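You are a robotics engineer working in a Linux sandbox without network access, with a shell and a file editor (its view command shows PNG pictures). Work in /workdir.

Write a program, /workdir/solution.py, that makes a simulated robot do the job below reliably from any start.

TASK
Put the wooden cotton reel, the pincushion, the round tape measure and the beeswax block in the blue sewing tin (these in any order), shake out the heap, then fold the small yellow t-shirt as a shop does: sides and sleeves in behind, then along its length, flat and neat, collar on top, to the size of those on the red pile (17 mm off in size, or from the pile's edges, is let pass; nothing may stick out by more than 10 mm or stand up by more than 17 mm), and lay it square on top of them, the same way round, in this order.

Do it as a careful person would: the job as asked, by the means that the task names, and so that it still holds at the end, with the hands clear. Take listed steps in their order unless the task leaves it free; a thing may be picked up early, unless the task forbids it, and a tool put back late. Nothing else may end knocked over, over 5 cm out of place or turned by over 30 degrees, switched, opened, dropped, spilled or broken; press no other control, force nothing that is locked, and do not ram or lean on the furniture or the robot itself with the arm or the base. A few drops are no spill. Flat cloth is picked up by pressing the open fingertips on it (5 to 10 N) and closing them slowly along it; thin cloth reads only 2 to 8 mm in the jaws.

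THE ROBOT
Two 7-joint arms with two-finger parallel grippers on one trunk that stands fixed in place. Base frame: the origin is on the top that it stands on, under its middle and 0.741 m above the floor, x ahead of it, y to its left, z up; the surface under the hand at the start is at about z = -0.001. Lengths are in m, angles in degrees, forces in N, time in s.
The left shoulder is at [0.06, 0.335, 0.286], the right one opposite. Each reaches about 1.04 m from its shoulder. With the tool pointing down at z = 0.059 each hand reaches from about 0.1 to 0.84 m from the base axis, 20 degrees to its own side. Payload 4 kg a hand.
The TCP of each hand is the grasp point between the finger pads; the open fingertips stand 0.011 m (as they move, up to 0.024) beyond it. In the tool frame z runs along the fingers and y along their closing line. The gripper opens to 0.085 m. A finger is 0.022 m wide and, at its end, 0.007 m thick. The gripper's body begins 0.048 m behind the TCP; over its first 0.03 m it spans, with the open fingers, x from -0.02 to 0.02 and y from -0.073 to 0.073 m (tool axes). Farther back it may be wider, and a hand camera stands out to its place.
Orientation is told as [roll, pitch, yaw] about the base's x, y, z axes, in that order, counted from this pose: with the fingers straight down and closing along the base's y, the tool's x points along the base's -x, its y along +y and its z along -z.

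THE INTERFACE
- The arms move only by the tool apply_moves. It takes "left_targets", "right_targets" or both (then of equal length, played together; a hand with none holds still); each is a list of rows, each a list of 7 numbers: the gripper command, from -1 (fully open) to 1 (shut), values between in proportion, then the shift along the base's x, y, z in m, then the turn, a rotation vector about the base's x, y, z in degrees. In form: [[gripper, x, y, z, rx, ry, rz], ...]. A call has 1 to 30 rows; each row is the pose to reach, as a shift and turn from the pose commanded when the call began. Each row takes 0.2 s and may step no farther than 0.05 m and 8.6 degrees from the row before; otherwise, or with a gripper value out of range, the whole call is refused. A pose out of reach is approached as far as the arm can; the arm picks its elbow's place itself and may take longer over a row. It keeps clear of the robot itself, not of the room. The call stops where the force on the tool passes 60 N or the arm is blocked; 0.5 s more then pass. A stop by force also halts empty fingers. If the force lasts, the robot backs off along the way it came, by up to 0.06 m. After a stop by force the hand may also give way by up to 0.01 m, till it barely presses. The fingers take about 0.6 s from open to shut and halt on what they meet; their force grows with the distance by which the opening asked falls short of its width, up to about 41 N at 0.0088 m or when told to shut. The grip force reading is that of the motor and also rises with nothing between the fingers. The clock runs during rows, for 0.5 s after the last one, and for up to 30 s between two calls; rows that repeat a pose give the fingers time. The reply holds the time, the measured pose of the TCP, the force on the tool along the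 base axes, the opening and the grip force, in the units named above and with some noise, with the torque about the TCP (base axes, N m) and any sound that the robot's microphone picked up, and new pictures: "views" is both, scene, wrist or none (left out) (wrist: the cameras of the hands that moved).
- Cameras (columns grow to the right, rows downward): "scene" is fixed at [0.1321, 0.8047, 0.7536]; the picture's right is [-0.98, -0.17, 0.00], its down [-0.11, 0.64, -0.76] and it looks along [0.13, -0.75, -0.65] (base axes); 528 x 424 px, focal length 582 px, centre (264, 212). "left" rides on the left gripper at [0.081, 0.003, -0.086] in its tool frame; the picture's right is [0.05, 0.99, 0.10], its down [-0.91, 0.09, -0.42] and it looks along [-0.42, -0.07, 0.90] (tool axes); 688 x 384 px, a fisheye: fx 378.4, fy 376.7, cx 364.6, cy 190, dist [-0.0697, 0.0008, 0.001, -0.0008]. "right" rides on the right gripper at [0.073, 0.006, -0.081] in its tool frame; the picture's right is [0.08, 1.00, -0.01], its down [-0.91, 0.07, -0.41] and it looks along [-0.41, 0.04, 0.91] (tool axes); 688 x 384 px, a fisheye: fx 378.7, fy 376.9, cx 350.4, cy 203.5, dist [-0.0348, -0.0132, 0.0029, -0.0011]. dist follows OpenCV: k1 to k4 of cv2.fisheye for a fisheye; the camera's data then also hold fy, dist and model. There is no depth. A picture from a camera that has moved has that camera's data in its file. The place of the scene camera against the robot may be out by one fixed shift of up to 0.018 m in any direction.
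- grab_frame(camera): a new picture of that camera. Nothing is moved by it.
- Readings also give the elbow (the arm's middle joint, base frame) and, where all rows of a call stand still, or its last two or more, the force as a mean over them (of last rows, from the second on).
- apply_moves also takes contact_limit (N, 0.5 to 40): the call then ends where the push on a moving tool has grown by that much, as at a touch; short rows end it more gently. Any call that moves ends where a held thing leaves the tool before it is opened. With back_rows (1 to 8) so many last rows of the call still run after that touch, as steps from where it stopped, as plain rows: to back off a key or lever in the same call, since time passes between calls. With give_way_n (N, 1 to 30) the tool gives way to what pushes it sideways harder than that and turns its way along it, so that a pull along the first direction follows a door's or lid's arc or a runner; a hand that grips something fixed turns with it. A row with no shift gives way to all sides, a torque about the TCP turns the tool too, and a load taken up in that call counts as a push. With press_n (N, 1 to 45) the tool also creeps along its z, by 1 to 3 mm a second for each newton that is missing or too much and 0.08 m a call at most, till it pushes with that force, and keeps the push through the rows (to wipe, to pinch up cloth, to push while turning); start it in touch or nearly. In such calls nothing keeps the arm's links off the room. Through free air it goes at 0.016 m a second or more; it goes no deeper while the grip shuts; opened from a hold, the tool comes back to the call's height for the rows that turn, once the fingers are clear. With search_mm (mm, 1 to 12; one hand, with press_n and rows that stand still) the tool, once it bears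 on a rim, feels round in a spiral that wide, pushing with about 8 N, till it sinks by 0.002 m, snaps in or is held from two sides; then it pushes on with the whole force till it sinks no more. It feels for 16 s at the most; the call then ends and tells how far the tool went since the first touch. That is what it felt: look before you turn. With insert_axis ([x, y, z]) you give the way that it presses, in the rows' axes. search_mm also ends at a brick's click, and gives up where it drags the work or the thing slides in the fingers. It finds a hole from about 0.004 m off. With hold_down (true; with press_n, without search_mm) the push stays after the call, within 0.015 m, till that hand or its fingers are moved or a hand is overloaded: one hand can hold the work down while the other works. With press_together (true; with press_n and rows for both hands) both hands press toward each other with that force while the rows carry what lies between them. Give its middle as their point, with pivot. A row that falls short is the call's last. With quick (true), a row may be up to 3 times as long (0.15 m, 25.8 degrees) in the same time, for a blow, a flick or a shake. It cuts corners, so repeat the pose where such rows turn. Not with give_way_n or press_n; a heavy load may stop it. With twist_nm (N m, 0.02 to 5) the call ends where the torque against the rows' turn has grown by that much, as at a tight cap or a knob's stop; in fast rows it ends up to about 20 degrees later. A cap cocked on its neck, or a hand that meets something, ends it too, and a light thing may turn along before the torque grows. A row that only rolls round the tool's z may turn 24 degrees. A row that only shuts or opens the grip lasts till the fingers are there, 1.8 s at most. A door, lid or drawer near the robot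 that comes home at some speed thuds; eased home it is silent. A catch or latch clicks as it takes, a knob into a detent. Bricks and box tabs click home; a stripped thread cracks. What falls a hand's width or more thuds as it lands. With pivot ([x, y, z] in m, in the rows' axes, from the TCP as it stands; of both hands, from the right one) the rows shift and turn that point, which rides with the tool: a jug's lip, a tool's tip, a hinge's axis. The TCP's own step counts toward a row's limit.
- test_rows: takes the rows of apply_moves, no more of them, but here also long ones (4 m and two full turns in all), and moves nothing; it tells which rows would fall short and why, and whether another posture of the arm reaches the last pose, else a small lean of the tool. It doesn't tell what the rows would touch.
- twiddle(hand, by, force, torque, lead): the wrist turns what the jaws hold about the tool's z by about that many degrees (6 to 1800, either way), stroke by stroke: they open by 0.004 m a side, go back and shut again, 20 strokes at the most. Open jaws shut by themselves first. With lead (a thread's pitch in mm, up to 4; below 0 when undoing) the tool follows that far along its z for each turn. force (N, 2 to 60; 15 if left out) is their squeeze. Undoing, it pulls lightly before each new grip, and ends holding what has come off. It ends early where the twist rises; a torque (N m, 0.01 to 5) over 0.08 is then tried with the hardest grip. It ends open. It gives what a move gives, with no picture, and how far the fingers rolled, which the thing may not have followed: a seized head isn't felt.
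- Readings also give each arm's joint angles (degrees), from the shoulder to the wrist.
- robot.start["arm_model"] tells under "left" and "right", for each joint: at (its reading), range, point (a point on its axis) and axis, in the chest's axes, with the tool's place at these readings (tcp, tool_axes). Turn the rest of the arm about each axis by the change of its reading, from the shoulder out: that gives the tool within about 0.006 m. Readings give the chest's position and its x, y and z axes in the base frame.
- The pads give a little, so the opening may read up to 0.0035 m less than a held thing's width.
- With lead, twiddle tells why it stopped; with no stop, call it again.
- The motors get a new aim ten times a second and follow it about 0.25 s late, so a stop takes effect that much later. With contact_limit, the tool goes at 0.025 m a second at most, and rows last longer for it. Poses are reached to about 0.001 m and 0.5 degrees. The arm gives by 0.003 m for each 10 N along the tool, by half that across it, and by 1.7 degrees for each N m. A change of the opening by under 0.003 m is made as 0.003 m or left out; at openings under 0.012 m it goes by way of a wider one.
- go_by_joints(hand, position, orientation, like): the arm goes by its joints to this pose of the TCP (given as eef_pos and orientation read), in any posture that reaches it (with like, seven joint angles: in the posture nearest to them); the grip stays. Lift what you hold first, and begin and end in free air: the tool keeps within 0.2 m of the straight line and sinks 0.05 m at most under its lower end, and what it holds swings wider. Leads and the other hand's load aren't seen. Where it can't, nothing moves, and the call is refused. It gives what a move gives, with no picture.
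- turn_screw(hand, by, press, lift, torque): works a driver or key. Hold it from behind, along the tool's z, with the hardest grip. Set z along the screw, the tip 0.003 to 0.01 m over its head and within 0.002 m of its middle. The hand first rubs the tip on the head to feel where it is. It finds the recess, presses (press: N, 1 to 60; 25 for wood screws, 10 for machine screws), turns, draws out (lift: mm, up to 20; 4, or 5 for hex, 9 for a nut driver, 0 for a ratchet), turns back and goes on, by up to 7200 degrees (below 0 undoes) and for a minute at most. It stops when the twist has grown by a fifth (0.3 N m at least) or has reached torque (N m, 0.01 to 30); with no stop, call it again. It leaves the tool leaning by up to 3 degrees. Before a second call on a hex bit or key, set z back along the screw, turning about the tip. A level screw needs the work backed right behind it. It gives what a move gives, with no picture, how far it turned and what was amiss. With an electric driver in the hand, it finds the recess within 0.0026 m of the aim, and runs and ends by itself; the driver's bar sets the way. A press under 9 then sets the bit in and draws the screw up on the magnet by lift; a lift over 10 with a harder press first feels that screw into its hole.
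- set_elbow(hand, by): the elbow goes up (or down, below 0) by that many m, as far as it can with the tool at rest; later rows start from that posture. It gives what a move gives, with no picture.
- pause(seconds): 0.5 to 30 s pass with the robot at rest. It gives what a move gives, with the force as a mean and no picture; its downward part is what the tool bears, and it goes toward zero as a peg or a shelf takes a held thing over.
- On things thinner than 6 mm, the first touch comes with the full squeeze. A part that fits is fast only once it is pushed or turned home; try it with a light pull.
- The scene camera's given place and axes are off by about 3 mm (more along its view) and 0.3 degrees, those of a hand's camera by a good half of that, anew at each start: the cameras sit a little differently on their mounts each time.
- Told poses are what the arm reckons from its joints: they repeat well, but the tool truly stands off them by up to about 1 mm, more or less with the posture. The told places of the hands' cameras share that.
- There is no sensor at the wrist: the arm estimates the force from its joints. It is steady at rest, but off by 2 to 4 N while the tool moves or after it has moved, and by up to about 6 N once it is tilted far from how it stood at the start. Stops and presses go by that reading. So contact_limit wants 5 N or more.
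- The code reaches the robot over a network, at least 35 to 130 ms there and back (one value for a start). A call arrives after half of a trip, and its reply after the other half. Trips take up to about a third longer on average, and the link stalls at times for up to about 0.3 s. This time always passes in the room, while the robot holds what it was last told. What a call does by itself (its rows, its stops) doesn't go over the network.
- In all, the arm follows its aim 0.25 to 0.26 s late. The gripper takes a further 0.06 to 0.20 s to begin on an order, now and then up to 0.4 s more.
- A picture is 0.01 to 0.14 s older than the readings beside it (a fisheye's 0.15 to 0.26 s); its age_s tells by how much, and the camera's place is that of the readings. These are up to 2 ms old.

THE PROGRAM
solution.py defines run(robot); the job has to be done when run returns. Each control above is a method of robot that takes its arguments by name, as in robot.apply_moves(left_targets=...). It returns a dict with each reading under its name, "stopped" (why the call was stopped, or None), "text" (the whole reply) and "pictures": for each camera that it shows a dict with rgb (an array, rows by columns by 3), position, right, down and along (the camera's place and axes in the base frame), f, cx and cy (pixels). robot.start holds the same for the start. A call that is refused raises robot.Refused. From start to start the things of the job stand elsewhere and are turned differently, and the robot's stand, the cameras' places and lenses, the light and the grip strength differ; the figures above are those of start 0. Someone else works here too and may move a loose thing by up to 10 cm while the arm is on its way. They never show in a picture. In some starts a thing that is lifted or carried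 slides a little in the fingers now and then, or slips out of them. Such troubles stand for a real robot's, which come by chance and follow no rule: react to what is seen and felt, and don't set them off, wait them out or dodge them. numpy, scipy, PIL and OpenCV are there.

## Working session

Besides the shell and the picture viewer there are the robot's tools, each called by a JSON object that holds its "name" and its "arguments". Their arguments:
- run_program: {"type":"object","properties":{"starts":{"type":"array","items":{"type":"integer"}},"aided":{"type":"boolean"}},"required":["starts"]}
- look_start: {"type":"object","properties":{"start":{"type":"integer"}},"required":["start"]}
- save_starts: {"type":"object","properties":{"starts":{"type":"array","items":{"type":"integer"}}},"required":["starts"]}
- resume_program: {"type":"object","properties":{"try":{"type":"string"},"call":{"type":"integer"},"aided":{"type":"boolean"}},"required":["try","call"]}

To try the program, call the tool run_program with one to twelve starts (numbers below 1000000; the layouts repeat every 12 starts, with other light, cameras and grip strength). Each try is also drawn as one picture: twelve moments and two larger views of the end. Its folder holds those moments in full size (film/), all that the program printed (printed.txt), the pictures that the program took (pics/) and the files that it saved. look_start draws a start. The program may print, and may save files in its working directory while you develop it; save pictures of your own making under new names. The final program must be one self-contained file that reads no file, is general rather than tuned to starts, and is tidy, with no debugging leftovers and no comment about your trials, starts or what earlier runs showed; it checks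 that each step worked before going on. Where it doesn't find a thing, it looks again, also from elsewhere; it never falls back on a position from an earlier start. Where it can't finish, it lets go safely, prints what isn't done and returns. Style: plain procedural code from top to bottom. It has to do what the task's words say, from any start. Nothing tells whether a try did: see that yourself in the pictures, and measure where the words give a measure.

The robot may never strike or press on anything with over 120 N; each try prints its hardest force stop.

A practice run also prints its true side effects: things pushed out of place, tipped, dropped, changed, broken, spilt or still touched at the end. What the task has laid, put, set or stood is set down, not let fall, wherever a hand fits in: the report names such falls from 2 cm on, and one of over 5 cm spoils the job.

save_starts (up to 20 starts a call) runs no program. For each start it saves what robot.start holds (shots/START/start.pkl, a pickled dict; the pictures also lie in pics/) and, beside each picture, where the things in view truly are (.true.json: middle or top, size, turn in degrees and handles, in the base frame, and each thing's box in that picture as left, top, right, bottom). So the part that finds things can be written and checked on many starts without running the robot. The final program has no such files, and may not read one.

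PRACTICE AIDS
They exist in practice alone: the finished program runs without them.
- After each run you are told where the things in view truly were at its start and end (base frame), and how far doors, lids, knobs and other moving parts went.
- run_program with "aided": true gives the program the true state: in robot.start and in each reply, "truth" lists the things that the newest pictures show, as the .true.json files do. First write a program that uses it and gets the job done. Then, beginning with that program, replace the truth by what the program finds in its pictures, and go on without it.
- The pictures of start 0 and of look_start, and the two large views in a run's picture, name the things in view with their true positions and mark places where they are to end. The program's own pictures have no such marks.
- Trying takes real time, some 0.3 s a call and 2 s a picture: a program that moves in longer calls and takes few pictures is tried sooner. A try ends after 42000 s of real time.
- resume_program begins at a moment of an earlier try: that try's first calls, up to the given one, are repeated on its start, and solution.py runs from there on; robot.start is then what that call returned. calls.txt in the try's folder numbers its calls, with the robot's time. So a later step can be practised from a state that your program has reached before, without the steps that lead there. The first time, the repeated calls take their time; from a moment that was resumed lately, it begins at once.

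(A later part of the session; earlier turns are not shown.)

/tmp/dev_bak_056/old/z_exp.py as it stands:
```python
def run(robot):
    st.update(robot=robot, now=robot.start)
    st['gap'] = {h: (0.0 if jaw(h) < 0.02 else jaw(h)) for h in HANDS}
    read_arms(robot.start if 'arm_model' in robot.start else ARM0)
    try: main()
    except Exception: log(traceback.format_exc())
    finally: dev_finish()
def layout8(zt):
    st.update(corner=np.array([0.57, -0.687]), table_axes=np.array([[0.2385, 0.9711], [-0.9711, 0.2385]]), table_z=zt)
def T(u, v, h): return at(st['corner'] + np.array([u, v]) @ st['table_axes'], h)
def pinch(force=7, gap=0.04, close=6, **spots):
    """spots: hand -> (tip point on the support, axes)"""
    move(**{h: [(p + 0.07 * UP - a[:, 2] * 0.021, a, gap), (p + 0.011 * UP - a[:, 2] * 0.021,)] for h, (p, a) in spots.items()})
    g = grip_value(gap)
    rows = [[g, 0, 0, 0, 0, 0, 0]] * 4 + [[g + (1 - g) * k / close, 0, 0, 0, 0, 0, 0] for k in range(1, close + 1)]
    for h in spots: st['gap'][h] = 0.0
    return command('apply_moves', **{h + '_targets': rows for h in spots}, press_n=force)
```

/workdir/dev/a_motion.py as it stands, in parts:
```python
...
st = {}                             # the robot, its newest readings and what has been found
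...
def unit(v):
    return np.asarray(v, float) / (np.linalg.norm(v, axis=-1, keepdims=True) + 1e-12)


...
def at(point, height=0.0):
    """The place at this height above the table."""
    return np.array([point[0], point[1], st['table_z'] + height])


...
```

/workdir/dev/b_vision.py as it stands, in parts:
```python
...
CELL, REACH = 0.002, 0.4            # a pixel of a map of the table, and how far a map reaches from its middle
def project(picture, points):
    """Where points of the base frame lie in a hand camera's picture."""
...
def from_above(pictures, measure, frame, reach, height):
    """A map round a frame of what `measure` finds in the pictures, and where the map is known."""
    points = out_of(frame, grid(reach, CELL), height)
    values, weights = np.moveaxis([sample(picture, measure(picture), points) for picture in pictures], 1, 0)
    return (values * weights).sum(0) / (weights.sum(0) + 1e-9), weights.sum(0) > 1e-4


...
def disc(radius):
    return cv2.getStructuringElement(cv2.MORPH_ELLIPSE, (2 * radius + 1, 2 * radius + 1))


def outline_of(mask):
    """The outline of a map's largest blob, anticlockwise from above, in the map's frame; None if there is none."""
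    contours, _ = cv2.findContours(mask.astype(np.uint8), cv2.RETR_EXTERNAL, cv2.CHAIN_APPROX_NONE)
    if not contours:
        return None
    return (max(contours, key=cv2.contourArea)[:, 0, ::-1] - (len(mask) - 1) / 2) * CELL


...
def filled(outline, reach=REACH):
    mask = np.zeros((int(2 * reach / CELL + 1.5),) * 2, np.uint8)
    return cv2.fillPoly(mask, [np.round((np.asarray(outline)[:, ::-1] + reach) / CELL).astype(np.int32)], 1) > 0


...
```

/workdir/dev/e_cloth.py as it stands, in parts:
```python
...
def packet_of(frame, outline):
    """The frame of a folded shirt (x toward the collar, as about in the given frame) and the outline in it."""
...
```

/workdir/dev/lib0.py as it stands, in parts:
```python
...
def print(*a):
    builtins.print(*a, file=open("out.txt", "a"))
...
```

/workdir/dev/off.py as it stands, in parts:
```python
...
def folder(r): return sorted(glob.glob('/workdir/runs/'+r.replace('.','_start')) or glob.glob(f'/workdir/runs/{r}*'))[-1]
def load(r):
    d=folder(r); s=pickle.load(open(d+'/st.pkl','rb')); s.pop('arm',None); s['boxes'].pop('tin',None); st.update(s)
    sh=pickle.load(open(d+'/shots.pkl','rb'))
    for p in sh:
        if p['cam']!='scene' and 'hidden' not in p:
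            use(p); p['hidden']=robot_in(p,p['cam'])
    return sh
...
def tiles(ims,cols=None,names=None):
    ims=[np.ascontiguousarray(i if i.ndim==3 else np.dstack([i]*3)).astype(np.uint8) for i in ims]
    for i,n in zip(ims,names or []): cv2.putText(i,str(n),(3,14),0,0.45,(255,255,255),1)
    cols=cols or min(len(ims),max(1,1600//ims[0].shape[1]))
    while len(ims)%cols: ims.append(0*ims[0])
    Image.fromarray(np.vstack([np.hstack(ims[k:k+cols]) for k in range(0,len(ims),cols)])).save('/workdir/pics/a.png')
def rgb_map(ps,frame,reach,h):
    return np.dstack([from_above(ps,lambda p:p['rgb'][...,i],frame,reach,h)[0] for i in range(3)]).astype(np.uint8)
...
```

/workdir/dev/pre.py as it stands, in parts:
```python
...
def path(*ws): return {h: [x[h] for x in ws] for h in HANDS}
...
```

{"name": "run_program", "arguments": {"starts": [1008,1009,1010,1011,1012,1013,1014,1015,1016,1017,1018,1019], "aided": false}}

```text
start 1008: the program ran to its end; ended at 853 s after 323 calls; force stops 0; side effects: none; picture: runs/057_start1008/film.png
truly, at the start (base frame, m): wooden cotton reel middle [0.423, 0.25, 0.028], turned 168.0 degrees; blue sewing tin inside top [0.415, 0.13, 0.011], turned 97.0 degrees; pincushion middle [0.454, 0.296, 0.027], turned 8.0 degrees; round tape measure middle [0.363, 0.304, 0.016], turned -3.0 degrees; beeswax block middle [0.333, 0.249, 0.017], turned 60.0 degrees; small yellow t-shirt middle [0.125, 0.166, 0.028], its own corners (two of the hem, then the upper outer ends) [[0.135, 0.086, -0.002], [0.121, 0.158, -0.002], [0.223, 0.223, -0.003], [0.051, 0.104, -0.003]], the middle of its top edge [0.142, 0.253, 0.002], 21% lying open; blue sewing tin middle [0.415, 0.13, 0.025], turned 97.0 degrees; mending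 board middle [0.407, 0.199, 0.002], turned -83.0 degrees; dark willow basket middle [0.402, -0.233, 0.034], turned 14.0 degrees
truly, at the end (base frame, m): wooden cotton reel middle [0.441, 0.172, 0.032], turned 152.0 degrees; blue sewing tin inside top [0.409, 0.13, 0.011], turned 97.0 degrees; pincushion middle [0.374, 0.162, 0.031], turned 8.0 degrees; round tape measure middle [0.382, 0.095, 0.02], turned -5.0 degrees; beeswax block middle [0.447, 0.105, 0.021], turned 96.0 degrees; small yellow t-shirt middle [0.074, 0.528, 0.049], its own corners (two of the hem, then the upper outer ends) [[0.184, 0.517, 0.051], [0.159, 0.489, 0.046], [0.139, 0.569, 0.049], [0.051, 0.488, 0.051]], the middle of its top edge [0.17, 0.509, 0.047], 27% lying open; blue sewing tin middle [0.409, 0.13, 0.025], turned 97.0 degrees; mending board middle [0.407, 0.199, 0.002], turned -83.0 degrees
The folded shirt measures 226 by 195 mm and lies within 13 mm of the edges of the pile.
Done.

start 1009: the program ran to its end; ended at 1018 s after 408 calls; force stops 0; side effects: none; picture: runs/057_start1009/film.png
truly, at the start (base frame, m): wooden cotton reel middle [0.469, 0.173, 0.03], turned -149.0 degrees; blue sewing tin inside top [0.49, 0.042, 0.013], turned 107.0 degrees; pincushion middle [0.472, 0.23, 0.029], turned 50.0 degrees; round tape measure middle [0.393, 0.204, 0.018], turned -54.0 degrees; beeswax block middle [0.424, 0.135, 0.019], turned 85.0 degrees; small yellow t-shirt middle [0.168, 0.163, 0.03], its own corners (two of the hem, then the upper outer ends) [[0.149, 0.084, 0.0], [0.162, 0.157, -0.001], [0.28, 0.183, -0.001], [0.078, 0.129, -0.001]], the middle of its top edge [0.213, 0.239, 0.004], 21% lying open; blue sewing tin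 middle [0.49, 0.042, 0.027], turned 107.0 degrees; mending board middle [0.469, 0.109, 0.004], turned -73.0 degrees; dark willow basket middle [0.391, -0.208, 0.036], turned 12.0 degrees; blue shorts middle [0.417, 0.742, 0.05], its own corners (two of the hem, then the upper outer ends) [[0.432, 0.802, 0.019], [0.341, 0.737, 0.019], [0.316, 0.751, 0.044], [0.416, 0.843, 0.023]], the middle of its top edge [0.336, 0.712, 0.063], 19% lying open; wicker basket middle [0.409, 0.736, 0.036], turned 25.0 degrees; folded red t-shirt middle [0.116, 0.533, 0.029], turned -98.0 degrees
truly, at the end (base frame, m): wooden cotton reel middle [0.517, 0.085, 0.034], turned -118.0 degrees; blue sewing tin inside top [0.492, 0.043, 0.013], turned 107.0 degrees; pincushion middle [0.451, 0.062, 0.033], turned 50.0 degrees; round tape measure middle [0.473, 0.005, 0.022], turned -54.0 degrees; beeswax block middle [0.536, 0.024, 0.023], turned 107.0 degrees; small yellow t-shirt middle [0.107, 0.527, 0.051], its own corners (two of the hem, then the upper outer ends) [[0.212, 0.528, 0.053], [0.198, 0.479, 0.049], [0.168, 0.567, 0.049], [0.151, 0.516, 0.053]], the middle of its top edge [0.206, 0.515, 0.049], 25% lying open; blue sewing tin middle [0.492, 0.043, 0.027], turned 107.0 degrees; mending board middle [0.469, 0.109, 0.004], turned -73.0 degrees; dark willow basket middle [0.391, -0.208, 0.036], turned 12.0 degrees
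The folded shirt measures 224 by 182 mm and lies within 8 mm of the edges of the pile.
Done.

start 1010: the program ran to its end; ended at 713 s after 283 calls; force stops 0; side effects: none; picture: runs/057_start1010/film.png
truly, at the start (base frame, m): wooden cotton reel middle [0.481, 0.24, 0.024], turned 55.0 degrees; blue sewing tin inside top [0.45, 0.138, 0.007], turned -84.0 degrees; pincushion middle [0.45, 0.32, 0.023], turned -138.0 degrees; round tape measure middle [0.371, 0.301, 0.012], turned 22.0 degrees; beeswax block middle [0.368, 0.236, 0.013], turned 25.0 degrees; small yellow t-shirt middle [0.153, 0.093, 0.023], its own corners (two of the hem, then the upper outer ends) [[0.177, 0.015, -0.007], [0.151, 0.084, -0.007], [0.242, 0.165, -0.007], [0.091, 0.02, -0.007]], the middle of its top edge [0.155, 0.182, -0.003], 21% lying open; blue sewing tin middle [0.45, 0.138, 0.02], turned -84.0 degrees; mending board middle [0.439, 0.198, -0.003], turned -78.0 degrees; dark willow basket middle [0.403, -0.25, 0.029], turned -20.0 degrees; blue shorts middle [0.331, 0.847, 0.044], its own corners (two of the hem, then the upper outer ends) [[0.353, 0.905, 0.013], [0.255, 0.852, 0.013], [0.232, 0.868, 0.037], [0.342, 0.947, 0.016]], the middle of its top edge [0.247, 0.827, 0.057], 20% lying open; wicker basket middle [0.322, 0.842, 0.029], turned 18.0 degrees; folded red t-shirt middle [0.128, 0.543, 0.023], turned -96.0 degrees
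truly, at the end (base frame, m): wooden cotton reel middle [0.481, 0.183, 0.028], turned 54.0 degrees; blue sewing tin inside top [0.449, 0.144, 0.007], turned -83.0 degrees; pincushion middle [0.415, 0.172, 0.027], turned -138.0 degrees; round tape measure middle [0.424, 0.113, 0.016], turned 22.0 degrees; beeswax block middle [0.49, 0.119, 0.017], turned 6.0 degrees; small yellow t-shirt middle [0.122, 0.538, 0.044], its own corners (two of the hem, then the upper outer ends) [[0.23, 0.55, 0.05], [0.209, 0.501, 0.042], [0.164, 0.511, 0.043], [0.127, 0.467, 0.047]], the middle of its top edge [0.226, 0.536, 0.043], 25% lying open; blue sewing tin middle [0.449, 0.144, 0.02], turned -83.0 degrees; mending board middle [0.439, 0.198, -0.003], turned -78.0 degrees
The folded shirt measures 226 by 180 mm and lies within 8 mm of the edges of the pile.
Done.

start 1011: the program ran to its end; ended at 993 s after 330 calls; force stops 0; side effects: none; picture: runs/057_start1011/film.png
truly, at the start (base frame, m): wooden cotton reel middle [0.513, 0.202, 0.025], turned 99.0 degrees; blue sewing tin inside top [0.463, 0.102, 0.008], turned 91.0 degrees; pincushion middle [0.515, 0.264, 0.024], turned -179.0 degrees; round tape measure middle [0.406, 0.274, 0.013], turned 10.0 degrees; beeswax block middle [0.405, 0.216, 0.014], turned -171.0 degrees; small yellow t-shirt middle [0.213, 0.087, 0.024], its own corners (two of the hem, then the upper outer ends) [[0.209, 0.006, -0.006], [0.208, 0.08, -0.006], [0.321, 0.125, -0.006], [0.13, 0.04, -0.006]], the middle of its top edge [0.246, 0.17, -0.002], 21% lying open; blue sewing tin middle [0.463, 0.102, 0.021], turned 91.0 degrees; folded red t-shirt middle [0.205, 0.502, 0.024], turned -85.0 degrees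; mending board middle [0.451, 0.16, -0.002], turned -90.0 degrees; dark willow basket middle [0.346, -0.235, 0.03], turned 30.0 degrees; folded red t-shirt middle [0.209, 0.503, 0.003], turned -86.0 degrees; blue shorts middle [0.353, 0.772, 0.045], its own corners (two of the hem, then the upper outer ends) [[0.408, 0.801, 0.014], [0.299, 0.825, 0.014], [0.292, 0.853, 0.038], [0.427, 0.839, 0.017]], the middle of its top edge [0.277, 0.813, 0.058], 20% lying open; wicker basket middle [0.343, 0.773, 0.03], turned -23.0 degrees
truly, at the end (base frame, m): wooden cotton reel middle [0.493, 0.14, 0.029], turned 100.0 degrees; blue sewing tin inside top [0.457, 0.106, 0.008], turned 91.0 degrees; pincushion middle [0.423, 0.141, 0.028], turned -179.0 degrees; round tape measure middle [0.427, 0.076, 0.017], turned 10.0 degrees; beeswax block middle [0.493, 0.072, 0.018], turned 180.0 degrees; small yellow t-shirt middle [0.198, 0.518, 0.045], its own corners (two of the hem, then the upper outer ends) [[0.319, 0.546, 0.042], [0.292, 0.517, 0.045], [0.238, 0.44, 0.053], [0.199, 0.463, 0.053]], the middle of its top edge [0.289, 0.559, 0.045], 28% lying open; mending board middle [0.451, 0.16, -0.002], turned -90.0 degrees; blue sewing tin middle [0.457, 0.106, 0.021], turned 91.0 degrees; folded red t-shirt middle [0.2, 0.515, 0.024], turned -83.0 degrees; folded red t-shirt middle [0.207, 0.517, 0.003], turned -84.0 degrees
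The folded shirt measures 231 by 193 mm and lies within 13 mm of the edges of the pile.
Done.

start 1012: the program ran to its end; ended at 1041 s after 396 calls; force stops 0; side effects: none; picture: runs/057_start1012/film.png
truly, at the start (base frame, m): wooden cotton reel middle [0.48, -0.374, 0.031], turned -80.0 degrees; blue sewing tin inside top [0.448, -0.483, 0.014], turned 88.0 degrees; pincushion middle [0.503, -0.293, 0.03], turned -141.0 degrees; round tape measure middle [0.422, -0.298, 0.019], turned -178.0 degrees; beeswax block middle [0.395, -0.371, 0.02], turned -83.0 degrees; small yellow t-shirt middle [0.158, -0.46, 0.031], its own corners (two of the hem, then the upper outer ends) [[0.159, -0.541, 0.001], [0.154, -0.467, 0.001], [0.263, -0.415, 0.0], [0.078, -0.513, 0.0]], the middle of its top edge [0.184, -0.375, 0.005], 21% lying open; blue sewing tin middle [0.448, -0.483, 0.028], turned 88.0 degrees; mending board middle [0.45, -0.413, 0.005], turned -92.0 degrees; blue shorts middle [0.387, 0.218, 0.051], its own corners (two of the hem, then the upper outer ends) [[0.399, 0.28, 0.02], [0.312, 0.209, 0.02], [0.286, 0.221, 0.045], [0.38, 0.319, 0.024]], the middle of its top edge [0.309, 0.184, 0.064], 19% lying open; wicker basket middle [0.38, 0.212, 0.037], turned 29.0 degrees; folded red t-shirt middle [0.201, -0.106, 0.03], turned -79.0 degrees
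truly, at the end (base frame, m): wooden cotton reel middle [0.481, -0.446, 0.035], turned -80.0 degrees; blue sewing tin inside top [0.442, -0.484, 0.014], turned 88.0 degrees; pincushion middle [0.412, -0.444, 0.034], turned -139.0 degrees; round tape measure middle [0.416, -0.512, 0.023], turned -177.0 degrees; beeswax block middle [0.475, -0.517, 0.024], turned -91.0 degrees; small yellow t-shirt middle [0.192, -0.108, 0.053], its own corners (two of the hem, then the upper outer ends) [[0.302, -0.062, 0.055], [0.296, -0.138, 0.051], [0.194, -0.044, 0.049], [0.19, -0.164, 0.056]], the middle of its top edge [0.285, -0.097, 0.06], 26% lying open; blue sewing tin middle [0.442, -0.484, 0.028], turned 88.0 degrees; mending board middle [0.45, -0.413, 0.005], turned -92.0 degrees; folded red t-shirt middle [0.201, -0.102, 0.03], turned -80.0 degrees; folded red t-shirt middle [0.208, -0.097, 0.009], turned -80.0 degrees
The folded shirt measures 231 by 180 mm and lies within 10 mm of the edges of the pile.
Done.

start 1013: the program ran to its end; ended at 2016 s after 712 calls; force stops 0; side effects: none; picture: runs/057_start1013/film.png
truly, at the start (base frame, m): wooden cotton reel middle [0.493, 0.154, 0.026], turned 51.0 degrees; blue sewing tin inside top [0.452, 0.039, 0.009], turned 84.0 degrees; pincushion middle [0.533, 0.203, 0.025], turned 24.0 degrees; round tape measure middle [0.419, 0.219, 0.014], turned 4.0 degrees; beeswax block middle [0.435, 0.147, 0.015], turned -155.0 degrees; small yellow t-shirt middle [0.152, 0.1, 0.026], its own corners (two of the hem, then the upper outer ends) [[0.172, 0.021, -0.005], [0.15, 0.092, -0.005], [0.243, 0.169, -0.005], [0.087, 0.03, -0.005]], the middle of its top edge [0.158, 0.189, 0.0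], 21% lying open; blue sewing tin middle [0.452, 0.039, 0.022], turned 84.0 degrees; mending board middle [0.459, 0.108, -0.001], turned -96.0 degrees; folded red t-shirt middle [0.179, 0.505, 0.025], turned -104.0 degrees; folded red t-shirt middle [0.179, 0.497, 0.004], turned -105.0 degrees
truly, at the end (base frame, m): wooden cotton reel middle [0.411, 0.008, 0.03], turned 66.0 degrees; blue sewing tin inside top [0.451, 0.04, 0.009], turned 84.0 degrees; pincushion middle [0.48, 0.009, 0.029], turned 25.0 degrees; round tape measure middle [0.485, 0.074, 0.018], turned 4.0 degrees; beeswax block middle [0.418, 0.073, 0.019], turned 175.0 degrees; small yellow t-shirt middle [0.167, 0.505, 0.046], its own corners (two of the hem, then the upper outer ends) [[0.268, 0.499, 0.043], [0.233, 0.469, 0.044], [0.235, 0.536, 0.045], [0.159, 0.447, 0.049]], the middle of its top edge [0.274, 0.481, 0.037], 27% lying open; blue sewing tin middle [0.451, 0.04, 0.022], turned 84.0 degrees; mending board middle [0.463, 0.103, -0.001], turned -99.0 degrees; dark willow basket middle [0.339, -0.324, 0.031], turned -1.0 degrees
Trouble with folding the shirt onto the pile: a part of the shirt sticks out
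Trouble with folding the shirt onto the pile: the shirt is still tangled
Trouble with folding the shirt onto the pile: the shirt is still tangled
Trouble with folding the shirt onto the pile: the shirt hangs in a bundle
Trouble with folding the shirt onto the pile: the shirt is still tangled
Trouble with folding the shirt onto the pile: the shirt is still tangled
Trouble with folding the shirt onto the pile: the shirt is still tangled
The folded shirt measures 230 by 189 mm and lies within 11 mm of the edges of the pile.
Done.

start 1014: the program ran to its end; ended at 969 s after 356 calls; force stops 0; side effects: none; picture: runs/057_start1014/film.png
truly, at the start (base frame, m): wooden cotton reel middle [0.471, 0.147, 0.032], turned 156.0 degrees; blue sewing tin inside top [0.478, 0.024, 0.015], turned 124.0 degrees; pincushion middle [0.439, 0.198, 0.031], turned 138.0 degrees; round tape measure middle [0.38, 0.166, 0.02], turned 160.0 degrees; beeswax block middle [0.386, 0.081, 0.021], turned -141.0 degrees; small yellow t-shirt middle [0.184, 0.113, 0.031], its own corners (two of the hem, then the upper outer ends) [[0.181, 0.032, 0.001], [0.18, 0.105, 0.001], [0.292, 0.151, 0.001], [0.102, 0.064, 0.001]], the middle of its top edge [0.217, 0.196, 0.005], 21% lying open; blue sewing tin middle [0.478, 0.024, 0.028], turned 124.0 degrees; mending board middle [0.452, 0.078, 0.005], turned -67.0 degrees; folded red t-shirt middle [0.171, 0.513, 0.031], turned -82.0 degrees; folded red t-shirt middle [0.176, 0.515, 0.01], turned -84.0 degrees
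truly, at the end (base frame, m): wooden cotton reel middle [0.491, 0.07, 0.036], turned 156.0 degrees; blue sewing tin inside top [0.477, 0.021, 0.015], turned 124.0 degrees; pincushion middle [0.431, 0.031, 0.035], turned -177.0 degrees; round tape measure middle [0.469, -0.021, 0.024], turned 160.0 degrees; beeswax block middle [0.526, 0.019, 0.025], turned -146.0 degrees; small yellow t-shirt middle [0.156, 0.508, 0.053], its own corners (two of the hem, then the upper outer ends) [[0.251, 0.539, 0.051], [0.266, 0.484, 0.052], [0.14, 0.451, 0.05], [0.194, 0.465, 0.059]], the middle of its top edge [0.26, 0.502, 0.05], 25% lying open; blue sewing tin middle [0.477, 0.021, 0.028], turned 124.0 degrees; mending board middle [0.447, 0.074, 0.005], turned -68.0 degrees; dark willow basket middle [0.297, -0.299, 0.037], turned -14.0 degrees
The folded shirt measures 225 by 184 mm and lies within 5 mm of the edges of the pile.
Done.

start 1015: the program ran to its end; ended at 2163 s after 773 calls; force stops 0; side effects: none; picture: runs/057_start1015/film.png
truly, at the start (base frame, m): wooden cotton reel middle [0.332, 0.143, 0.03], turned 35.0 degrees; blue sewing tin inside top [0.395, 0.043, 0.013], turned 142.0 degrees; pincushion middle [0.247, 0.173, 0.029], turned 81.0 degrees; round tape measure middle [0.21, 0.102, 0.018], turned 67.0 degrees; beeswax block middle [0.285, 0.079, 0.019], turned -70.0 degrees; small yellow t-shirt middle [0.171, -0.161, 0.03], its own corners (two of the hem, then the upper outer ends) [[0.237, -0.208, 0.0], [0.174, -0.169, 0.0], [0.196, -0.05, -0.001], [0.167, -0.257, -0.001]], the middle of its top edge [0.117, -0.091, 0.004], 21% lying open; blue sewing tin middle [0.395, 0.043, 0.027], turned 142.0 degrees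; mending board middle [0.33, 0.077, 0.004], turned -33.0 degrees; dark willow basket middle [0.517, -0.305, 0.036], turned 36.0 degrees
truly, at the end (base frame, m): wooden cotton reel middle [0.385, 0.098, 0.034], turned 37.0 degrees; blue sewing tin inside top [0.39, 0.045, 0.013], turned 142.0 degrees; pincushion middle [0.343, 0.041, 0.033], turned 81.0 degrees; round tape measure middle [0.393, 0.007, 0.022], turned 66.0 degrees; beeswax block middle [0.442, 0.05, 0.023], turned -39.0 degrees; small yellow t-shirt middle [-0.117, 0.145, 0.051], its own corners (two of the hem, then the upper outer ends) [[-0.065, 0.223, 0.054], [-0.034, 0.182, 0.048], [-0.131, 0.196, 0.049], [-0.05, 0.135, 0.053]], the middle of its top edge [-0.042, 0.225, 0.042], 26% lying open; mending board middle [0.322, 0.079, 0.004], turned -37.0 degrees; blue sewing tin middle [0.39, 0.045, 0.027], turned 142.0 degrees; folded red t-shirt middle [-0.111, 0.146, 0.03], turned -47.0 degrees; folded red t-shirt middle [-0.105, 0.152, 0.008], turned -46.0 degrees; blue shorts middle [-0.23, 0.429, 0.05], its own corners (two of the hem, then the upper outer ends) [[-0.21, 0.488, 0.02], [-0.305, 0.43, 0.02], [-0.33, 0.446, 0.044], [-0.223, 0.53, 0.023]], the middle of its top edge [-0.313, 0.406, 0.064], 19% lying open
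Trouble with folding the shirt onto the pile: the shirt is not of the size of the red ones
Trouble with folding the shirt onto the pile: the cloth left a hand
Trouble with folding the shirt onto the pile: the shirt is still tangled
The folded shirt measures 231 by 185 mm and lies within 9 mm of the edges of the pile.
Done.

start 1016: the program ran to its end; ended at 892 s after 346 calls; force stops 0; side effects: none; picture: runs/057_start1016/film.png
truly, at the start (base frame, m): wooden cotton reel middle [0.518, -0.006, 0.023], turned -38.0 degrees; blue sewing tin inside top [0.421, -0.092, 0.006], turned 76.0 degrees; pincushion middle [0.519, 0.073, 0.022], turned 48.0 degrees; round tape measure middle [0.454, 0.085, 0.011], turned 134.0 degrees; beeswax block middle [0.406, 0.021, 0.012], turned -32.0 degrees; small yellow t-shirt middle [0.178, -0.023, 0.023], its own corners (two of the hem, then the upper outer ends) [[0.179, -0.104, -0.008], [0.174, -0.031, -0.008], [0.283, 0.022, -0.008], [0.098, -0.076, -0.008]], the middle of its top edge [0.205, 0.061, -0.003], 21% lying open; folded red t-shirt middle [0.273, 0.348, 0.022], turned -115.0 degrees; folded red t-shirt middle [0.271, 0.339, 0.001], turned -117.0 degrees; mending board middle [0.451, -0.027, -0.003], turned -110.0 degrees; blue sewing tin middle [0.421, -0.092, 0.02], turned 76.0 degrees
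truly, at the end (base frame, m): wooden cotton reel middle [0.374, -0.119, 0.027], turned -33.0 degrees; blue sewing tin inside top [0.423, -0.093, 0.006], turned 76.0 degrees; pincushion middle [0.451, -0.136, 0.026], turned 90.0 degrees; round tape measure middle [0.459, -0.075, 0.015], turned 134.0 degrees; beeswax block middle [0.387, -0.059, 0.016], turned -11.0 degrees; small yellow t-shirt middle [0.275, 0.355, 0.044], its own corners (two of the hem, then the upper outer ends) [[0.371, 0.319, 0.043], [0.334, 0.29, 0.046], [0.334, 0.397, 0.043], [0.277, 0.3, 0.052]], the middle of its top edge [0.365, 0.305, 0.04], 24% lying open; blue sewing tin middle [0.423, -0.093, 0.02], turned 76.0 degrees; mending board middle [0.451, -0.027, -0.003], turned -110.0 degrees
The folded shirt measures 225 by 175 mm and lies within 7 mm of the edges of the pile.
Done.

start 1017: the program ran to its end; ended at 885 s after 321 calls; force stops 0; side effects: none; picture: runs/057_start1017/film.png
truly, at the start (base frame, m): wooden cotton reel middle [0.418, 0.3, 0.022], turned 77.0 degrees; blue sewing tin inside top [0.415, 0.177, 0.005], turned 111.0 degrees; pincushion middle [0.396, 0.352, 0.021], turned 87.0 degrees; round tape measure middle [0.289, 0.313, 0.01], turned -104.0 degrees; beeswax block middle [0.313, 0.256, 0.011], turned -174.0 degrees; small yellow t-shirt middle [0.102, 0.154, 0.022], its own corners (two of the hem, then the upper outer ends) [[0.108, 0.073, -0.008], [0.098, 0.146, -0.008], [0.204, 0.205, -0.009], [0.026, 0.096, -0.009]], the middle of its top edge [0.124, 0.24, -0.004], 21% lying open; blue sewing tin middle [0.415, 0.177, 0.019], turned 111.0 degrees; mending board middle [0.386, 0.233, -0.004], turned -65.0 degrees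; dark willow basket middle [0.348, -0.216, 0.028], turned -11.0 degrees
truly, at the end (base frame, m): wooden cotton reel middle [0.441, 0.215, 0.026], turned 75.0 degrees; blue sewing tin inside top [0.42, 0.174, 0.005], turned 111.0 degrees; pincushion middle [0.384, 0.189, 0.025], turned 87.0 degrees; round tape measure middle [0.402, 0.135, 0.014], turned -105.0 degrees; beeswax block middle [0.462, 0.16, 0.015], turned -158.0 degrees; small yellow t-shirt middle [-0.024, 0.501, 0.043], its own corners (two of the hem, then the upper outer ends) [[0.064, 0.569, 0.047], [0.068, 0.522, 0.043], [0.019, 0.456, 0.041], [0.004, 0.437, 0.048]], the middle of its top edge [0.074, 0.531, 0.039], 24% lying open; blue sewing tin middle [0.42, 0.174, 0.019], turned 111.0 degrees; mending board middle [0.386, 0.233, -0.004], turned -65.0 degrees
The folded shirt measures 225 by 171 mm and lies within 13 mm of the edges of the pile.
Done.

start 1018: the program ran to its end; ended at 721 s after 272 calls; force stops 0; side effects: none; picture: runs/057_start1018/film.png
truly, at the start (base frame, m): wooden cotton reel middle [0.477, 0.137, 0.029], turned 13.0 degrees; blue sewing tin inside top [0.41, 0.017, 0.012], turned 88.0 degrees; pincushion middle [0.461, 0.19, 0.028], turned -15.0 degrees; round tape measure middle [0.365, 0.191, 0.017], turned -57.0 degrees; beeswax block middle [0.37, 0.135, 0.018], turned -159.0 degrees; small yellow t-shirt middle [0.171, 0.076, 0.029], its own corners (two of the hem, then the upper outer ends) [[0.16, -0.005, -0.001], [0.165, 0.069, -0.001], [0.281, 0.105, -0.002], [0.084, 0.035, -0.002]], the middle of its top edge [0.21, 0.155, 0.003], 21% lying open; blue sewing tin middle [0.41, 0.017, 0.026], turned 88.0 degrees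; mending board middle [0.413, 0.087, 0.003], turned -92.0 degrees; folded red t-shirt middle [0.191, 0.504, 0.028], turned -100.0 degrees; dark willow basket middle [0.314, -0.279, 0.035], turned -8.0 degrees; blue shorts middle [0.308, 0.771, 0.049], its own corners (two of the hem, then the upper outer ends) [[0.348, 0.818, 0.018], [0.238, 0.801, 0.019], [0.222, 0.824, 0.043], [0.352, 0.861, 0.022]], the middle of its top edge [0.222, 0.781, 0.062], 19% lying open; folded red t-shirt middle [0.192, 0.496, 0.007], turned -101.0 degrees; wicker basket middle [0.298, 0.769, 0.035], turned -1.0 degrees
truly, at the end (base frame, m): wooden cotton reel middle [0.365, -0.008, 0.033], turned 13.0 degrees; blue sewing tin inside top [0.407, 0.021, 0.012], turned 88.0 degrees; pincushion middle [0.437, -0.012, 0.032], turned -16.0 degrees; round tape measure middle [0.439, 0.051, 0.021], turned -57.0 degrees; beeswax block middle [0.372, 0.056, 0.022], turned 178.0 degrees; small yellow t-shirt middle [0.192, 0.509, 0.049], its own corners (two of the hem, then the upper outer ends) [[0.301, 0.514, 0.049], [0.296, 0.472, 0.049], [0.213, 0.564, 0.053], [0.199, 0.445, 0.052]], the middle of its top edge [0.294, 0.491, 0.047], 27% lying open; blue sewing tin middle [0.407, 0.021, 0.026], turned 88.0 degrees; mending board middle [0.412, 0.087, 0.003], turned -92.0 degrees
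The folded shirt measures 225 by 185 mm and lies within 10 mm of the edges of the pile.
Done.

start 1019: the program ran to its end; ended at 1252 s after 474 calls; force stops 0; side effects: none; picture: runs/057_start1019/film.png
truly, at the start (base frame, m): wooden cotton reel middle [0.36, 0.068, 0.028], turned -79.0 degrees; blue sewing tin inside top [0.39, -0.043, 0.011], turned -46.0 degrees; pincushion middle [0.321, 0.126, 0.027], turned -8.0 degrees; round tape measure middle [0.247, 0.062, 0.016], turned 72.0 degrees; beeswax block middle [0.304, 0.023, 0.017], turned 53.0 degrees; small yellow t-shirt middle [0.094, -0.114, 0.028], its own corners (two of the hem, then the upper outer ends) [[0.133, -0.186, -0.002], [0.094, -0.123, -0.002], [0.167, -0.026, -0.003], [0.048, -0.198, -0.003]], the middle of its top edge [0.079, -0.027, 0.002], 21% lying open; mending board middle [0.352, 0.013, 0.002], turned -48.0 degrees; blue sewing tin middle [0.39, -0.043, 0.025], turned -46.0 degrees; dark willow basket middle [0.471, -0.372, 0.034], turned 4.0 degrees
truly, at the end (base frame, m): wooden cotton reel middle [0.393, 0.009, 0.032], turned -79.0 degrees; blue sewing tin inside top [0.388, -0.042, 0.011], turned -46.0 degrees; pincushion middle [0.343, -0.041, 0.031], turned -8.0 degrees; round tape measure middle [0.389, -0.084, 0.02], turned 72.0 degrees; beeswax block middle [0.437, -0.035, 0.021], turned 44.0 degrees; small yellow t-shirt middle [-0.076, 0.162, 0.049], its own corners (two of the hem, then the upper outer ends) [[0.0, 0.249, 0.052], [0.017, 0.214, 0.047], [-0.035, 0.17, 0.048], [-0.049, 0.117, 0.059]], the middle of its top edge [-0.01, 0.226, 0.046], 26% lying open; blue sewing tin middle [0.388, -0.042, 0.025], turned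 -46.0 degrees; folded red t-shirt middle [-0.074, 0.167, 0.028], turned -54.0 degrees; mending board middle [0.352, 0.013, 0.002], turned -48.0 degrees; folded red t-shirt middle [-0.07, 0.172, 0.006], turned -52.0 degrees; dark willow basket middle [0.471, -0.372, 0.034], turned 4.0 degrees
The folded shirt measures 228 by 176 mm and lies within 7 mm of the edges of the pile.
Done.
```

```bash
cd /workdir; ls runs/057_start1008 runs/057_start1008/film; ls runs/057_start1008/pics | tail -8; cat runs/057_start1008/pics/$(ls runs/057_start1008/pics | grep json | tail -1); tail -12 runs/057_start1008/calls.txt | cut -c1-200; cat dev/z_exp.py | head -120; cat dev/res.py; cat dev/off.py
```

```text
runs/057_start1008:
calls.txt
film
film.png
pics
printed.txt
solution.py

runs/057_start1008/film:
00_0s.png
01_27s.png
02_76s.png
03_99s.png
04_142s.png
05_181s.png
06_271s.png
07_340s.png
08_473s.png
09_587s.png
10_774s.png
11_853s.png
359_left.json
359_left.png
369_left.json
369_left.png
371_left.json
371_left.png
373_right.json
373_right.png
{"position": [0.3301, 0.1209, 0.4161], "right": [0.1425, -0.9794, -0.1433], "down": [-0.9898, -0.1396, -0.0299], "along": [0.0092, 0.1461, -0.9892], "f": 368.8, "cx": 352.2, "cy": 188.9, "fy": 367.1, "dist": [-0.0276, 0.0051, -0.0011, -0.0002], "model": "fisheye", "age_s": 0.216}312 834.0 s apply_moves
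313 835.2 s apply_moves
314 841.8 s apply_moves
315 843.2 s apply_moves
316 844.2 s apply_moves
317 845.6 s apply_moves
318 847.5 s go_by_joints
319 847.7 s grab_frame
320 850.2 s go_by_joints
321 850.3 s grab_frame
322 853.0 s go_by_joints
323 853.1 s grab_frame
def layout(i, zt):
    global A
    st.update(table=np.array(LAY[i][0]), table_z=zt); A = st['table'][2] - 90
    st['boxes'] = {k.replace('folded red t-shirt', 'pile'): (np.array(f), s) for k, (f, s) in LAY[i][1].items() if k not in ('mending board', 'blue sewing tin')}
    st['board'] = np.array(LAY[i][1]['mending board'][0]); st['tin'] = np.array(LAY[i][1]['blue sewing tin'][0]) + [0, 0, 90]
def T(u, v, h=0): return out_of(st['table'], (u, v), h)
def go(hand, p, axes, slack=0):
    begin(plan({hand: [(p, axes, slack)]}, True))
def own(i):
    s = DEV['shirt']; return np.array((s['own_corners'] + [s['neck']])[i])
def true_things(frame=None):
    st.setdefault('things', {})
    for p in view(patch(st['board'], (-0.15, -0.1), (0.15, 0.1), 0.02) if frame is None else patch(frame, (-0.1, -0.1), (0.1, 0.1), 0.02), heights=(0.33, 0.42), most=1):
        for t in p['truth']:
            for name in SIZES:
                if name in t['name']: st['things'][name] = np.r_[t['centre'][:2], t['yaw']]
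            if t['name'] == 'blue sewing tin': st['tin'] = np.r_[t['centre'][:2], t['yaw'] + 90]
            if t['name'] == 'mending board': st['board'] = np.r_[t['centre'][:2], t['yaw']]
def observe(target, balls):
    eyes = np.array([T(u, v, h) for u in np.arange(0.3, 0.8, 0.05) for v in np.arange(0.2, 0.8, 0.05) for h in (0.15, 0.22, 0.3)])
    d = target - eyes
    axes = np.array([tool(bearing(x), np.degrees(np.arccos(-unit(x)[2])) + 12, bearing(x)) for x in d])
    q, there = postures('right', eyes, axes, 0)
    cost = strain('right', q, there, balls) + 20 * np.abs(length(d) - 0.3) + BARRED * (ball_gap(arm_balls('right', q)[:, 6:], balls) < 0.04)
    cost += np.abs(q - joints('right')).max(1) / 40
    for i in np.argsort(cost)[:12]:
        if go_to_posture('right', q[i]): log('cost observer', cost[i], into(st['table'], eyes[i])); break
def measure(pile, hand='left', top=0.06):
    ps = view(patch(pile, (-0.16, -0.15), (0.16, 0.15), top), heights=(0.42, 0.5), most=1); hand = ps[0]['cam']
    tip, axes = pose(hand)
    for k in (1, 0):
        ways = [plan({hand: [(*pose(hand), 0), (tip + d * unit(axes[:, k] * [1, 1, 0]), axes, 0)]}) for d in (0.08, -0.08)]
        move({hand: cheapest(ways)['path'][hand][1:]}, rest=1); ps.append(look(hand))
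    for p in ps: p.update(group=-DEV['n'], mid=at(pile), level=top)
    return ps
print = log
def traced(name, show=lambda r: ''):
    f = globals()[name]
    def g(*a, **k):
        r = f(*a, **k); log('##', name, 'call', DEV['n'], show(r)); keep(); return r
    globals()[name] = g
_begin = begin
def begin(best):
    if best['cost'] > 40: log('cost', round(best['cost']), traceback.extract_stack()[-4].name); why(best)
    try: _begin(best)
    except Failed: log('goal', {h: (q[0], best['path'][h][0][0]) for h, q in best['q'].items()}, [joints(h) for h in HANDS]); raise
_overlap = overlap
def overlap(a, b):
    r = _overlap(a, b)
    if traceback.extract_stack(limit=2)[0].name != '<lambda>': log('## overlap', round(r, 2))
    return r
def finish_measure():
    with contextlib.suppress(Exception): measure(st['pile'])
"""res.py RUN...: observer pictures, top view with the pile's edges, and stereo height map"""
exec(open('/workdir/dev/off.py').read())
ims=[];names=[]
def stereo(ms,pile,lo=0.036):
    global CELL
    CELL=0.00125; hs=lo+np.arange(0,0.074,0.002); cost=[]; rgbs=[]
    for h in hs:
        m=[rgb_map([p],pile,0.16,h).astype(np.float32) for p in ms]; rgbs.append((m[0]+m[1])/2)
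        g=[np.log(x+20) for x in m]; g=[cv2.GaussianBlur(x,(0,0),0.7)-cv2.GaussianBlur(x,(0,0),4) for x in g]
        B=lambda x:cv2.GaussianBlur(x.sum(2),(0,0),4)
        cost.append(sum(B(a*b)/np.sqrt(B(a**2)*B(b**2)+1e-12) for a,b in itertools.combinations(g,2)))
    k=ndimage.gaussian_filter(np.array(cost),(0.5,1.6,1.6)).argmax(0); H=hs[k]-lo-0.006
    im=rgb_map(ms,pile,0.16,lo+0.02)
    y=yellowness({'rgb':im})>0.22; o=outline_of(y); y=filled(o,0.16)
    hm=np.ascontiguousarray(cv2.applyColorMap(np.clip(H/0.05*255,0,255).astype(np.uint8),cv2.COLORMAP_JET)[...,::-1]*y[...,None])
    for a in (im,hm): cv2.rectangle(a,(128-71,128-86),(128+71,128+86),(255,255,255),1)
    CELL=0.002
    return im[::-1,::-1],hm[::-1,::-1],o,np.percentile(H[cv2.erode(y.astype(np.uint8),disc(8))>0],[50,90,99.7])
if __name__=='__main__':
  for r in sys.argv[1:]:
    sh=load(r); pile=st['pile'].copy()
    ms=[p for p in sh if (p.get('group') or 0)<0]
    red=sorted([t for p in sh[-40:] for t in p["truth"] or [] if "red t" in t["name"] and t["centre"][2]-st["table_z"]>0.02],key=lambda t:0)
    if red: pile=np.r_[red[-1]["centre"][:2],pile[2]+wrap(red[-1]["yaw"]+90-pile[2],180)]
    for k in range(0,len(ms),3):
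        im,hm,o,H=stereo(ms[k:k+3],pile)
        print(r,'extent',o.min(0),o.max(0),'H med/90/max',H,[round(t['top_z']-st['table_z']-0.042,3) for t in ms[k]['truth'] or [] if 'yellow' in t['name']])
        ims+=[im,hm]; names+=[r,'']
  tiles(ims,6,names)
"""offline access to the solution's functions"""
import sys,pickle,glob,os,json
from PIL import Image
for _f in ('a_motion','b_vision','c_room','d_things','e_cloth','f_pile','g_job','y_params'):
    if os.path.exists(f'/workdir/dev/{_f}.py'): exec(compile(open(f'/workdir/dev/{_f}.py').read(),f'/workdir/dev/{_f}.py','exec'))
np.set_printoptions(precision=3,suppress=True,linewidth=200)
_s=pickle.load(open('/workdir/shots/0/start.pkl','rb')); read_arms(_s)
def folder(r): return sorted(glob.glob('/workdir/runs/'+r.replace('.','_start')) or glob.glob(f'/workdir/runs/{r}*'))[-1]
def load(r):
    d=folder(r); s=pickle.load(open(d+'/st.pkl','rb')); s.pop('arm',None); s['boxes'].pop('tin',None); st.update(s)
    sh=pickle.load(open(d+'/shots.pkl','rb'))
    for p in sh:
        if p['cam']!='scene' and 'hidden' not in p:
            use(p); p['hidden']=robot_in(p,p['cam'])
    return sh
def use(p):
    st['now']=p['reading']; st['gap']=p.get('gap') or {h:jaw(h) for h in HANDS}
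def tiles(ims,cols=None,names=None):
    ims=[np.ascontiguousarray(i if i.ndim==3 else np.dstack([i]*3)).astype(np.uint8) for i in ims]
    for i,n in zip(ims,names or []): cv2.putText(i,str(n),(3,14),0,0.45,(255,255,255),1)
    cols=cols or min(len(ims),max(1,1600//ims[0].shape[1]))
    while len(ims)%cols: ims.append(0*ims[0])
    Image.fromarray(np.vstack([np.hstack(ims[k:k+cols]) for k in range(0,len(ims),cols)])).save('/workdir/pics/a.png')
def rgb_map(ps,frame,reach,h):
    return np.dstack([from_above(ps,lambda p:p['rgb'][...,i],frame,reach,h)[0] for i in range(3)]).astype(np.uint8)
def cloth_at(sh,call,frame,h=0.004,back=6):
    ps=[p for p in sh if call-back<=p['call']<=call]; use(ps[-1]); st['cloth'],known=cloth_map(ps,frame,h); return outline_of(st['cloth'])
_src=open('/workdir/dev/z_dev.py').read(); exec(_src[_src.index('def why'):]); log=print
import re
def groups_of(r):
    sh=load(r); groups=[]; cur=[]
    for l in open(folder(r)+'/out.txt'):
        if ' apply ' in l or l.startswith('## see_pile'): cur=[]
        m=re.search(r'snap#(\d+)',l)
        if m: cur.append(sh[int(m[1])])
        if l.startswith('## see_cloth') and cur: groups.append(cur); cur=[]
    return groups
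def shirt(ps): return [x for p in ps for x in p['truth'] or [] if 'yellow' in x['name']][0]
def T(u,v,h=0): return out_of(st['table'],(u,v),h)
```

View /workdir/runs/057_start1008/film.png

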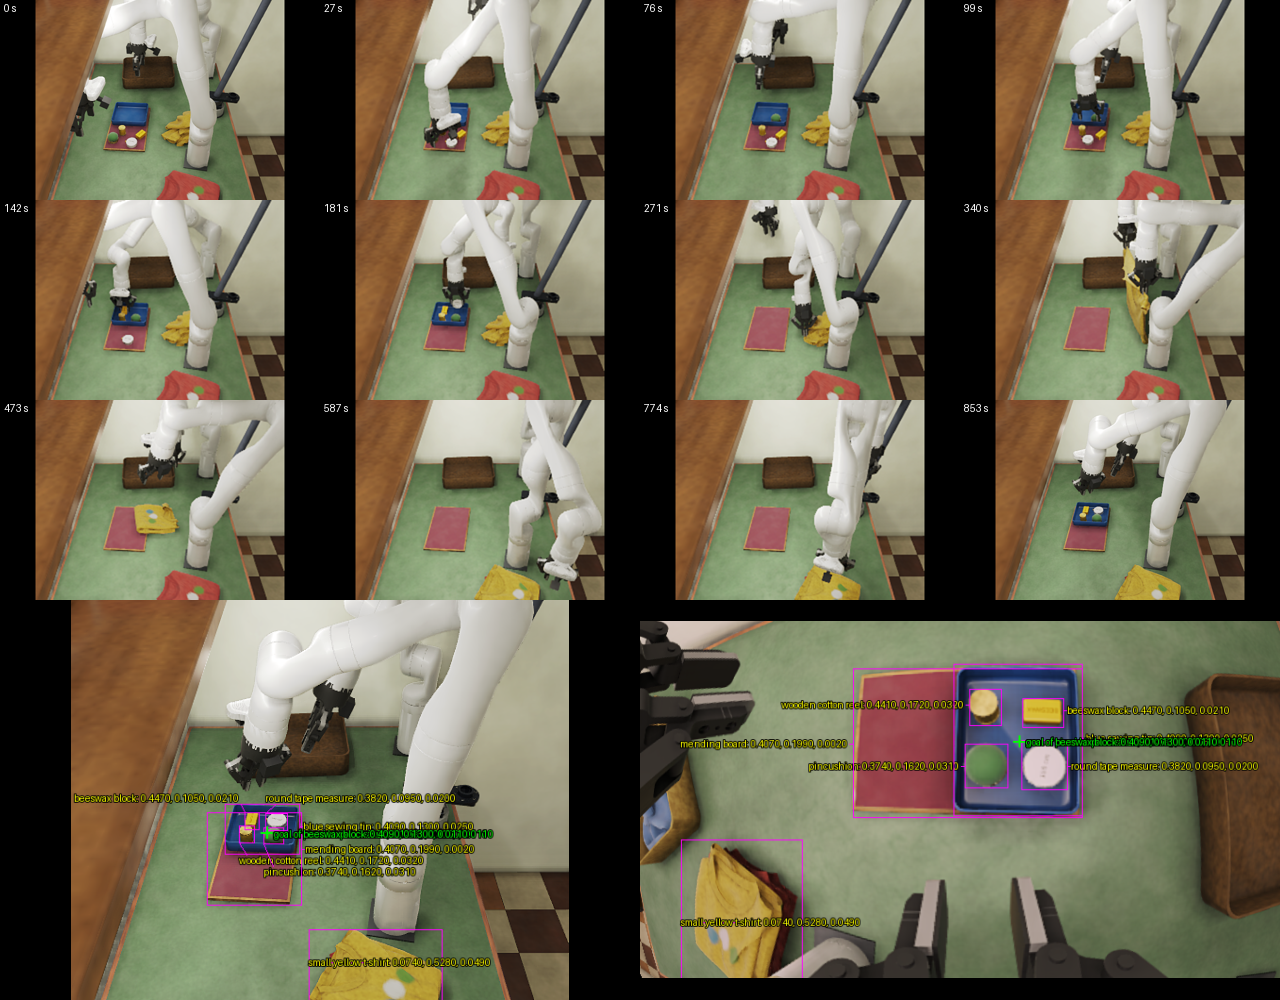

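```bash
cd /workdir; cat > dev/un.py <<'EOF'
"""top views of unaided runs"""
exec(open('/workdir/dev/off.py').read())
def pics(r):
    out=[]
    for f in sorted(glob.glob(folder(r)+'/pics/*.json'),key=lambda f:int(os.path.basename(f).split('_')[0])):
        if 'scene' in f or 'true' in f: continue
        p={k:(np.array(v) if isinstance(v,list) else v) for k,v in json.load(open(f)).items()}
        p['file']=f[:-5]+'.png'; p['n']=int(os.path.basename(f).split('_')[0]); out.append(p)
    return out
def full(p):
    p['rgb']=np.array(Image.open(p['file']).convert('RGB')); p['hidden']=np.zeros(p['rgb'].shape[:2],bool); return p
def last_views(r,mid):
    ps=[]
    for p in pics(r):
        d=at(mid,0.05)-p['position']; px=project(p,at(mid,0.05))
        if -unit(d)[2]>0.8 and abs(px[0]-p['cx'])<130 and 40<px[1]<230: ps.append(p)
    return ps
def top(r,x,y,z,yaw):
    global CELL
    st['table_z']=z-0.0055; fr=np.array([x,y,yaw]); p=full(last_views(r,fr)[-1])
    yl=from_above([p],yellowness,fr,REACH,0.054)[0]>0.2
    o=outline_of(cv2.morphologyEx(filled(outline_of(yl)).astype(np.uint8),cv2.MORPH_CLOSE,disc(14)))
    pk,o=packet_of(fr,o)
    CELL=0.0008; im=rgb_map([p],pk,0.15,0.054); CELL=0.002
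    c=(len(im)-1)//2; cv2.rectangle(im,(c-114,c-137),(c+114,c+137),(255,255,255),1)
    print(r,p['n'],pk,np.ptp(o,axis=0))
    return im[::-1,::-1]
EOF
cat > /tmp/u57.py <<'EOF'
exec(open('/workdir/dev/un.py').read())
D={1008:(0.074,0.528,0.002,-5),1009:(0.107,0.527,0.004,-8),1010:(0.122,0.538,-0.003,-6),1011:(0.198,0.518,-0.002,7),1012:(0.192,-0.108,0.005,10),1013:(0.167,0.505,-0.001,-14),1014:(0.156,0.508,0.005,8),1015:(-0.117,0.145,0.004,43),1016:(0.275,0.355,-0.003,-25),1017:(-0.024,0.501,-0.004,20),1018:(0.192,0.509,0.003,-10),1019:(-0.076,0.162,0.002,36)}
tiles([top(f'057.{k}',*v) for k,v in D.items()],4,list(D))
EOF
python3 /tmp/u57.py
```

```text
057.1008 354 [  0.078   0.529 -12.624] [0.227 0.193]
057.1009 443 [ -0.134   0.412 -79.369] [0.568 0.317]
057.1010 315 [ 0.125  0.542 -5.235] [0.23  0.181]
057.1011 362 [-0.048  0.521 54.745] [0.477 0.339]
057.1012 427 [ 0.325  0.039 53.74 ] [0.598 0.266]
057.1013 764 [  0.172   0.505 -16.647] [0.229 0.19 ]
057.1014 391 [0.162 0.512 2.764] [0.228 0.185]
057.1015 822 [-0.28  -0.049 24.553] [0.338 0.486]
057.1016 363 [  0.278   0.351 -24.304] [0.224 0.176]
057.1017 355 [-0.017  0.502 15.668] [0.227 0.167]
057.1018 301 [ 0.198  0.508 -6.689] [0.225 0.185]
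057.1019 506 [-0.067  0.162 33.204] [0.225 0.183]
```

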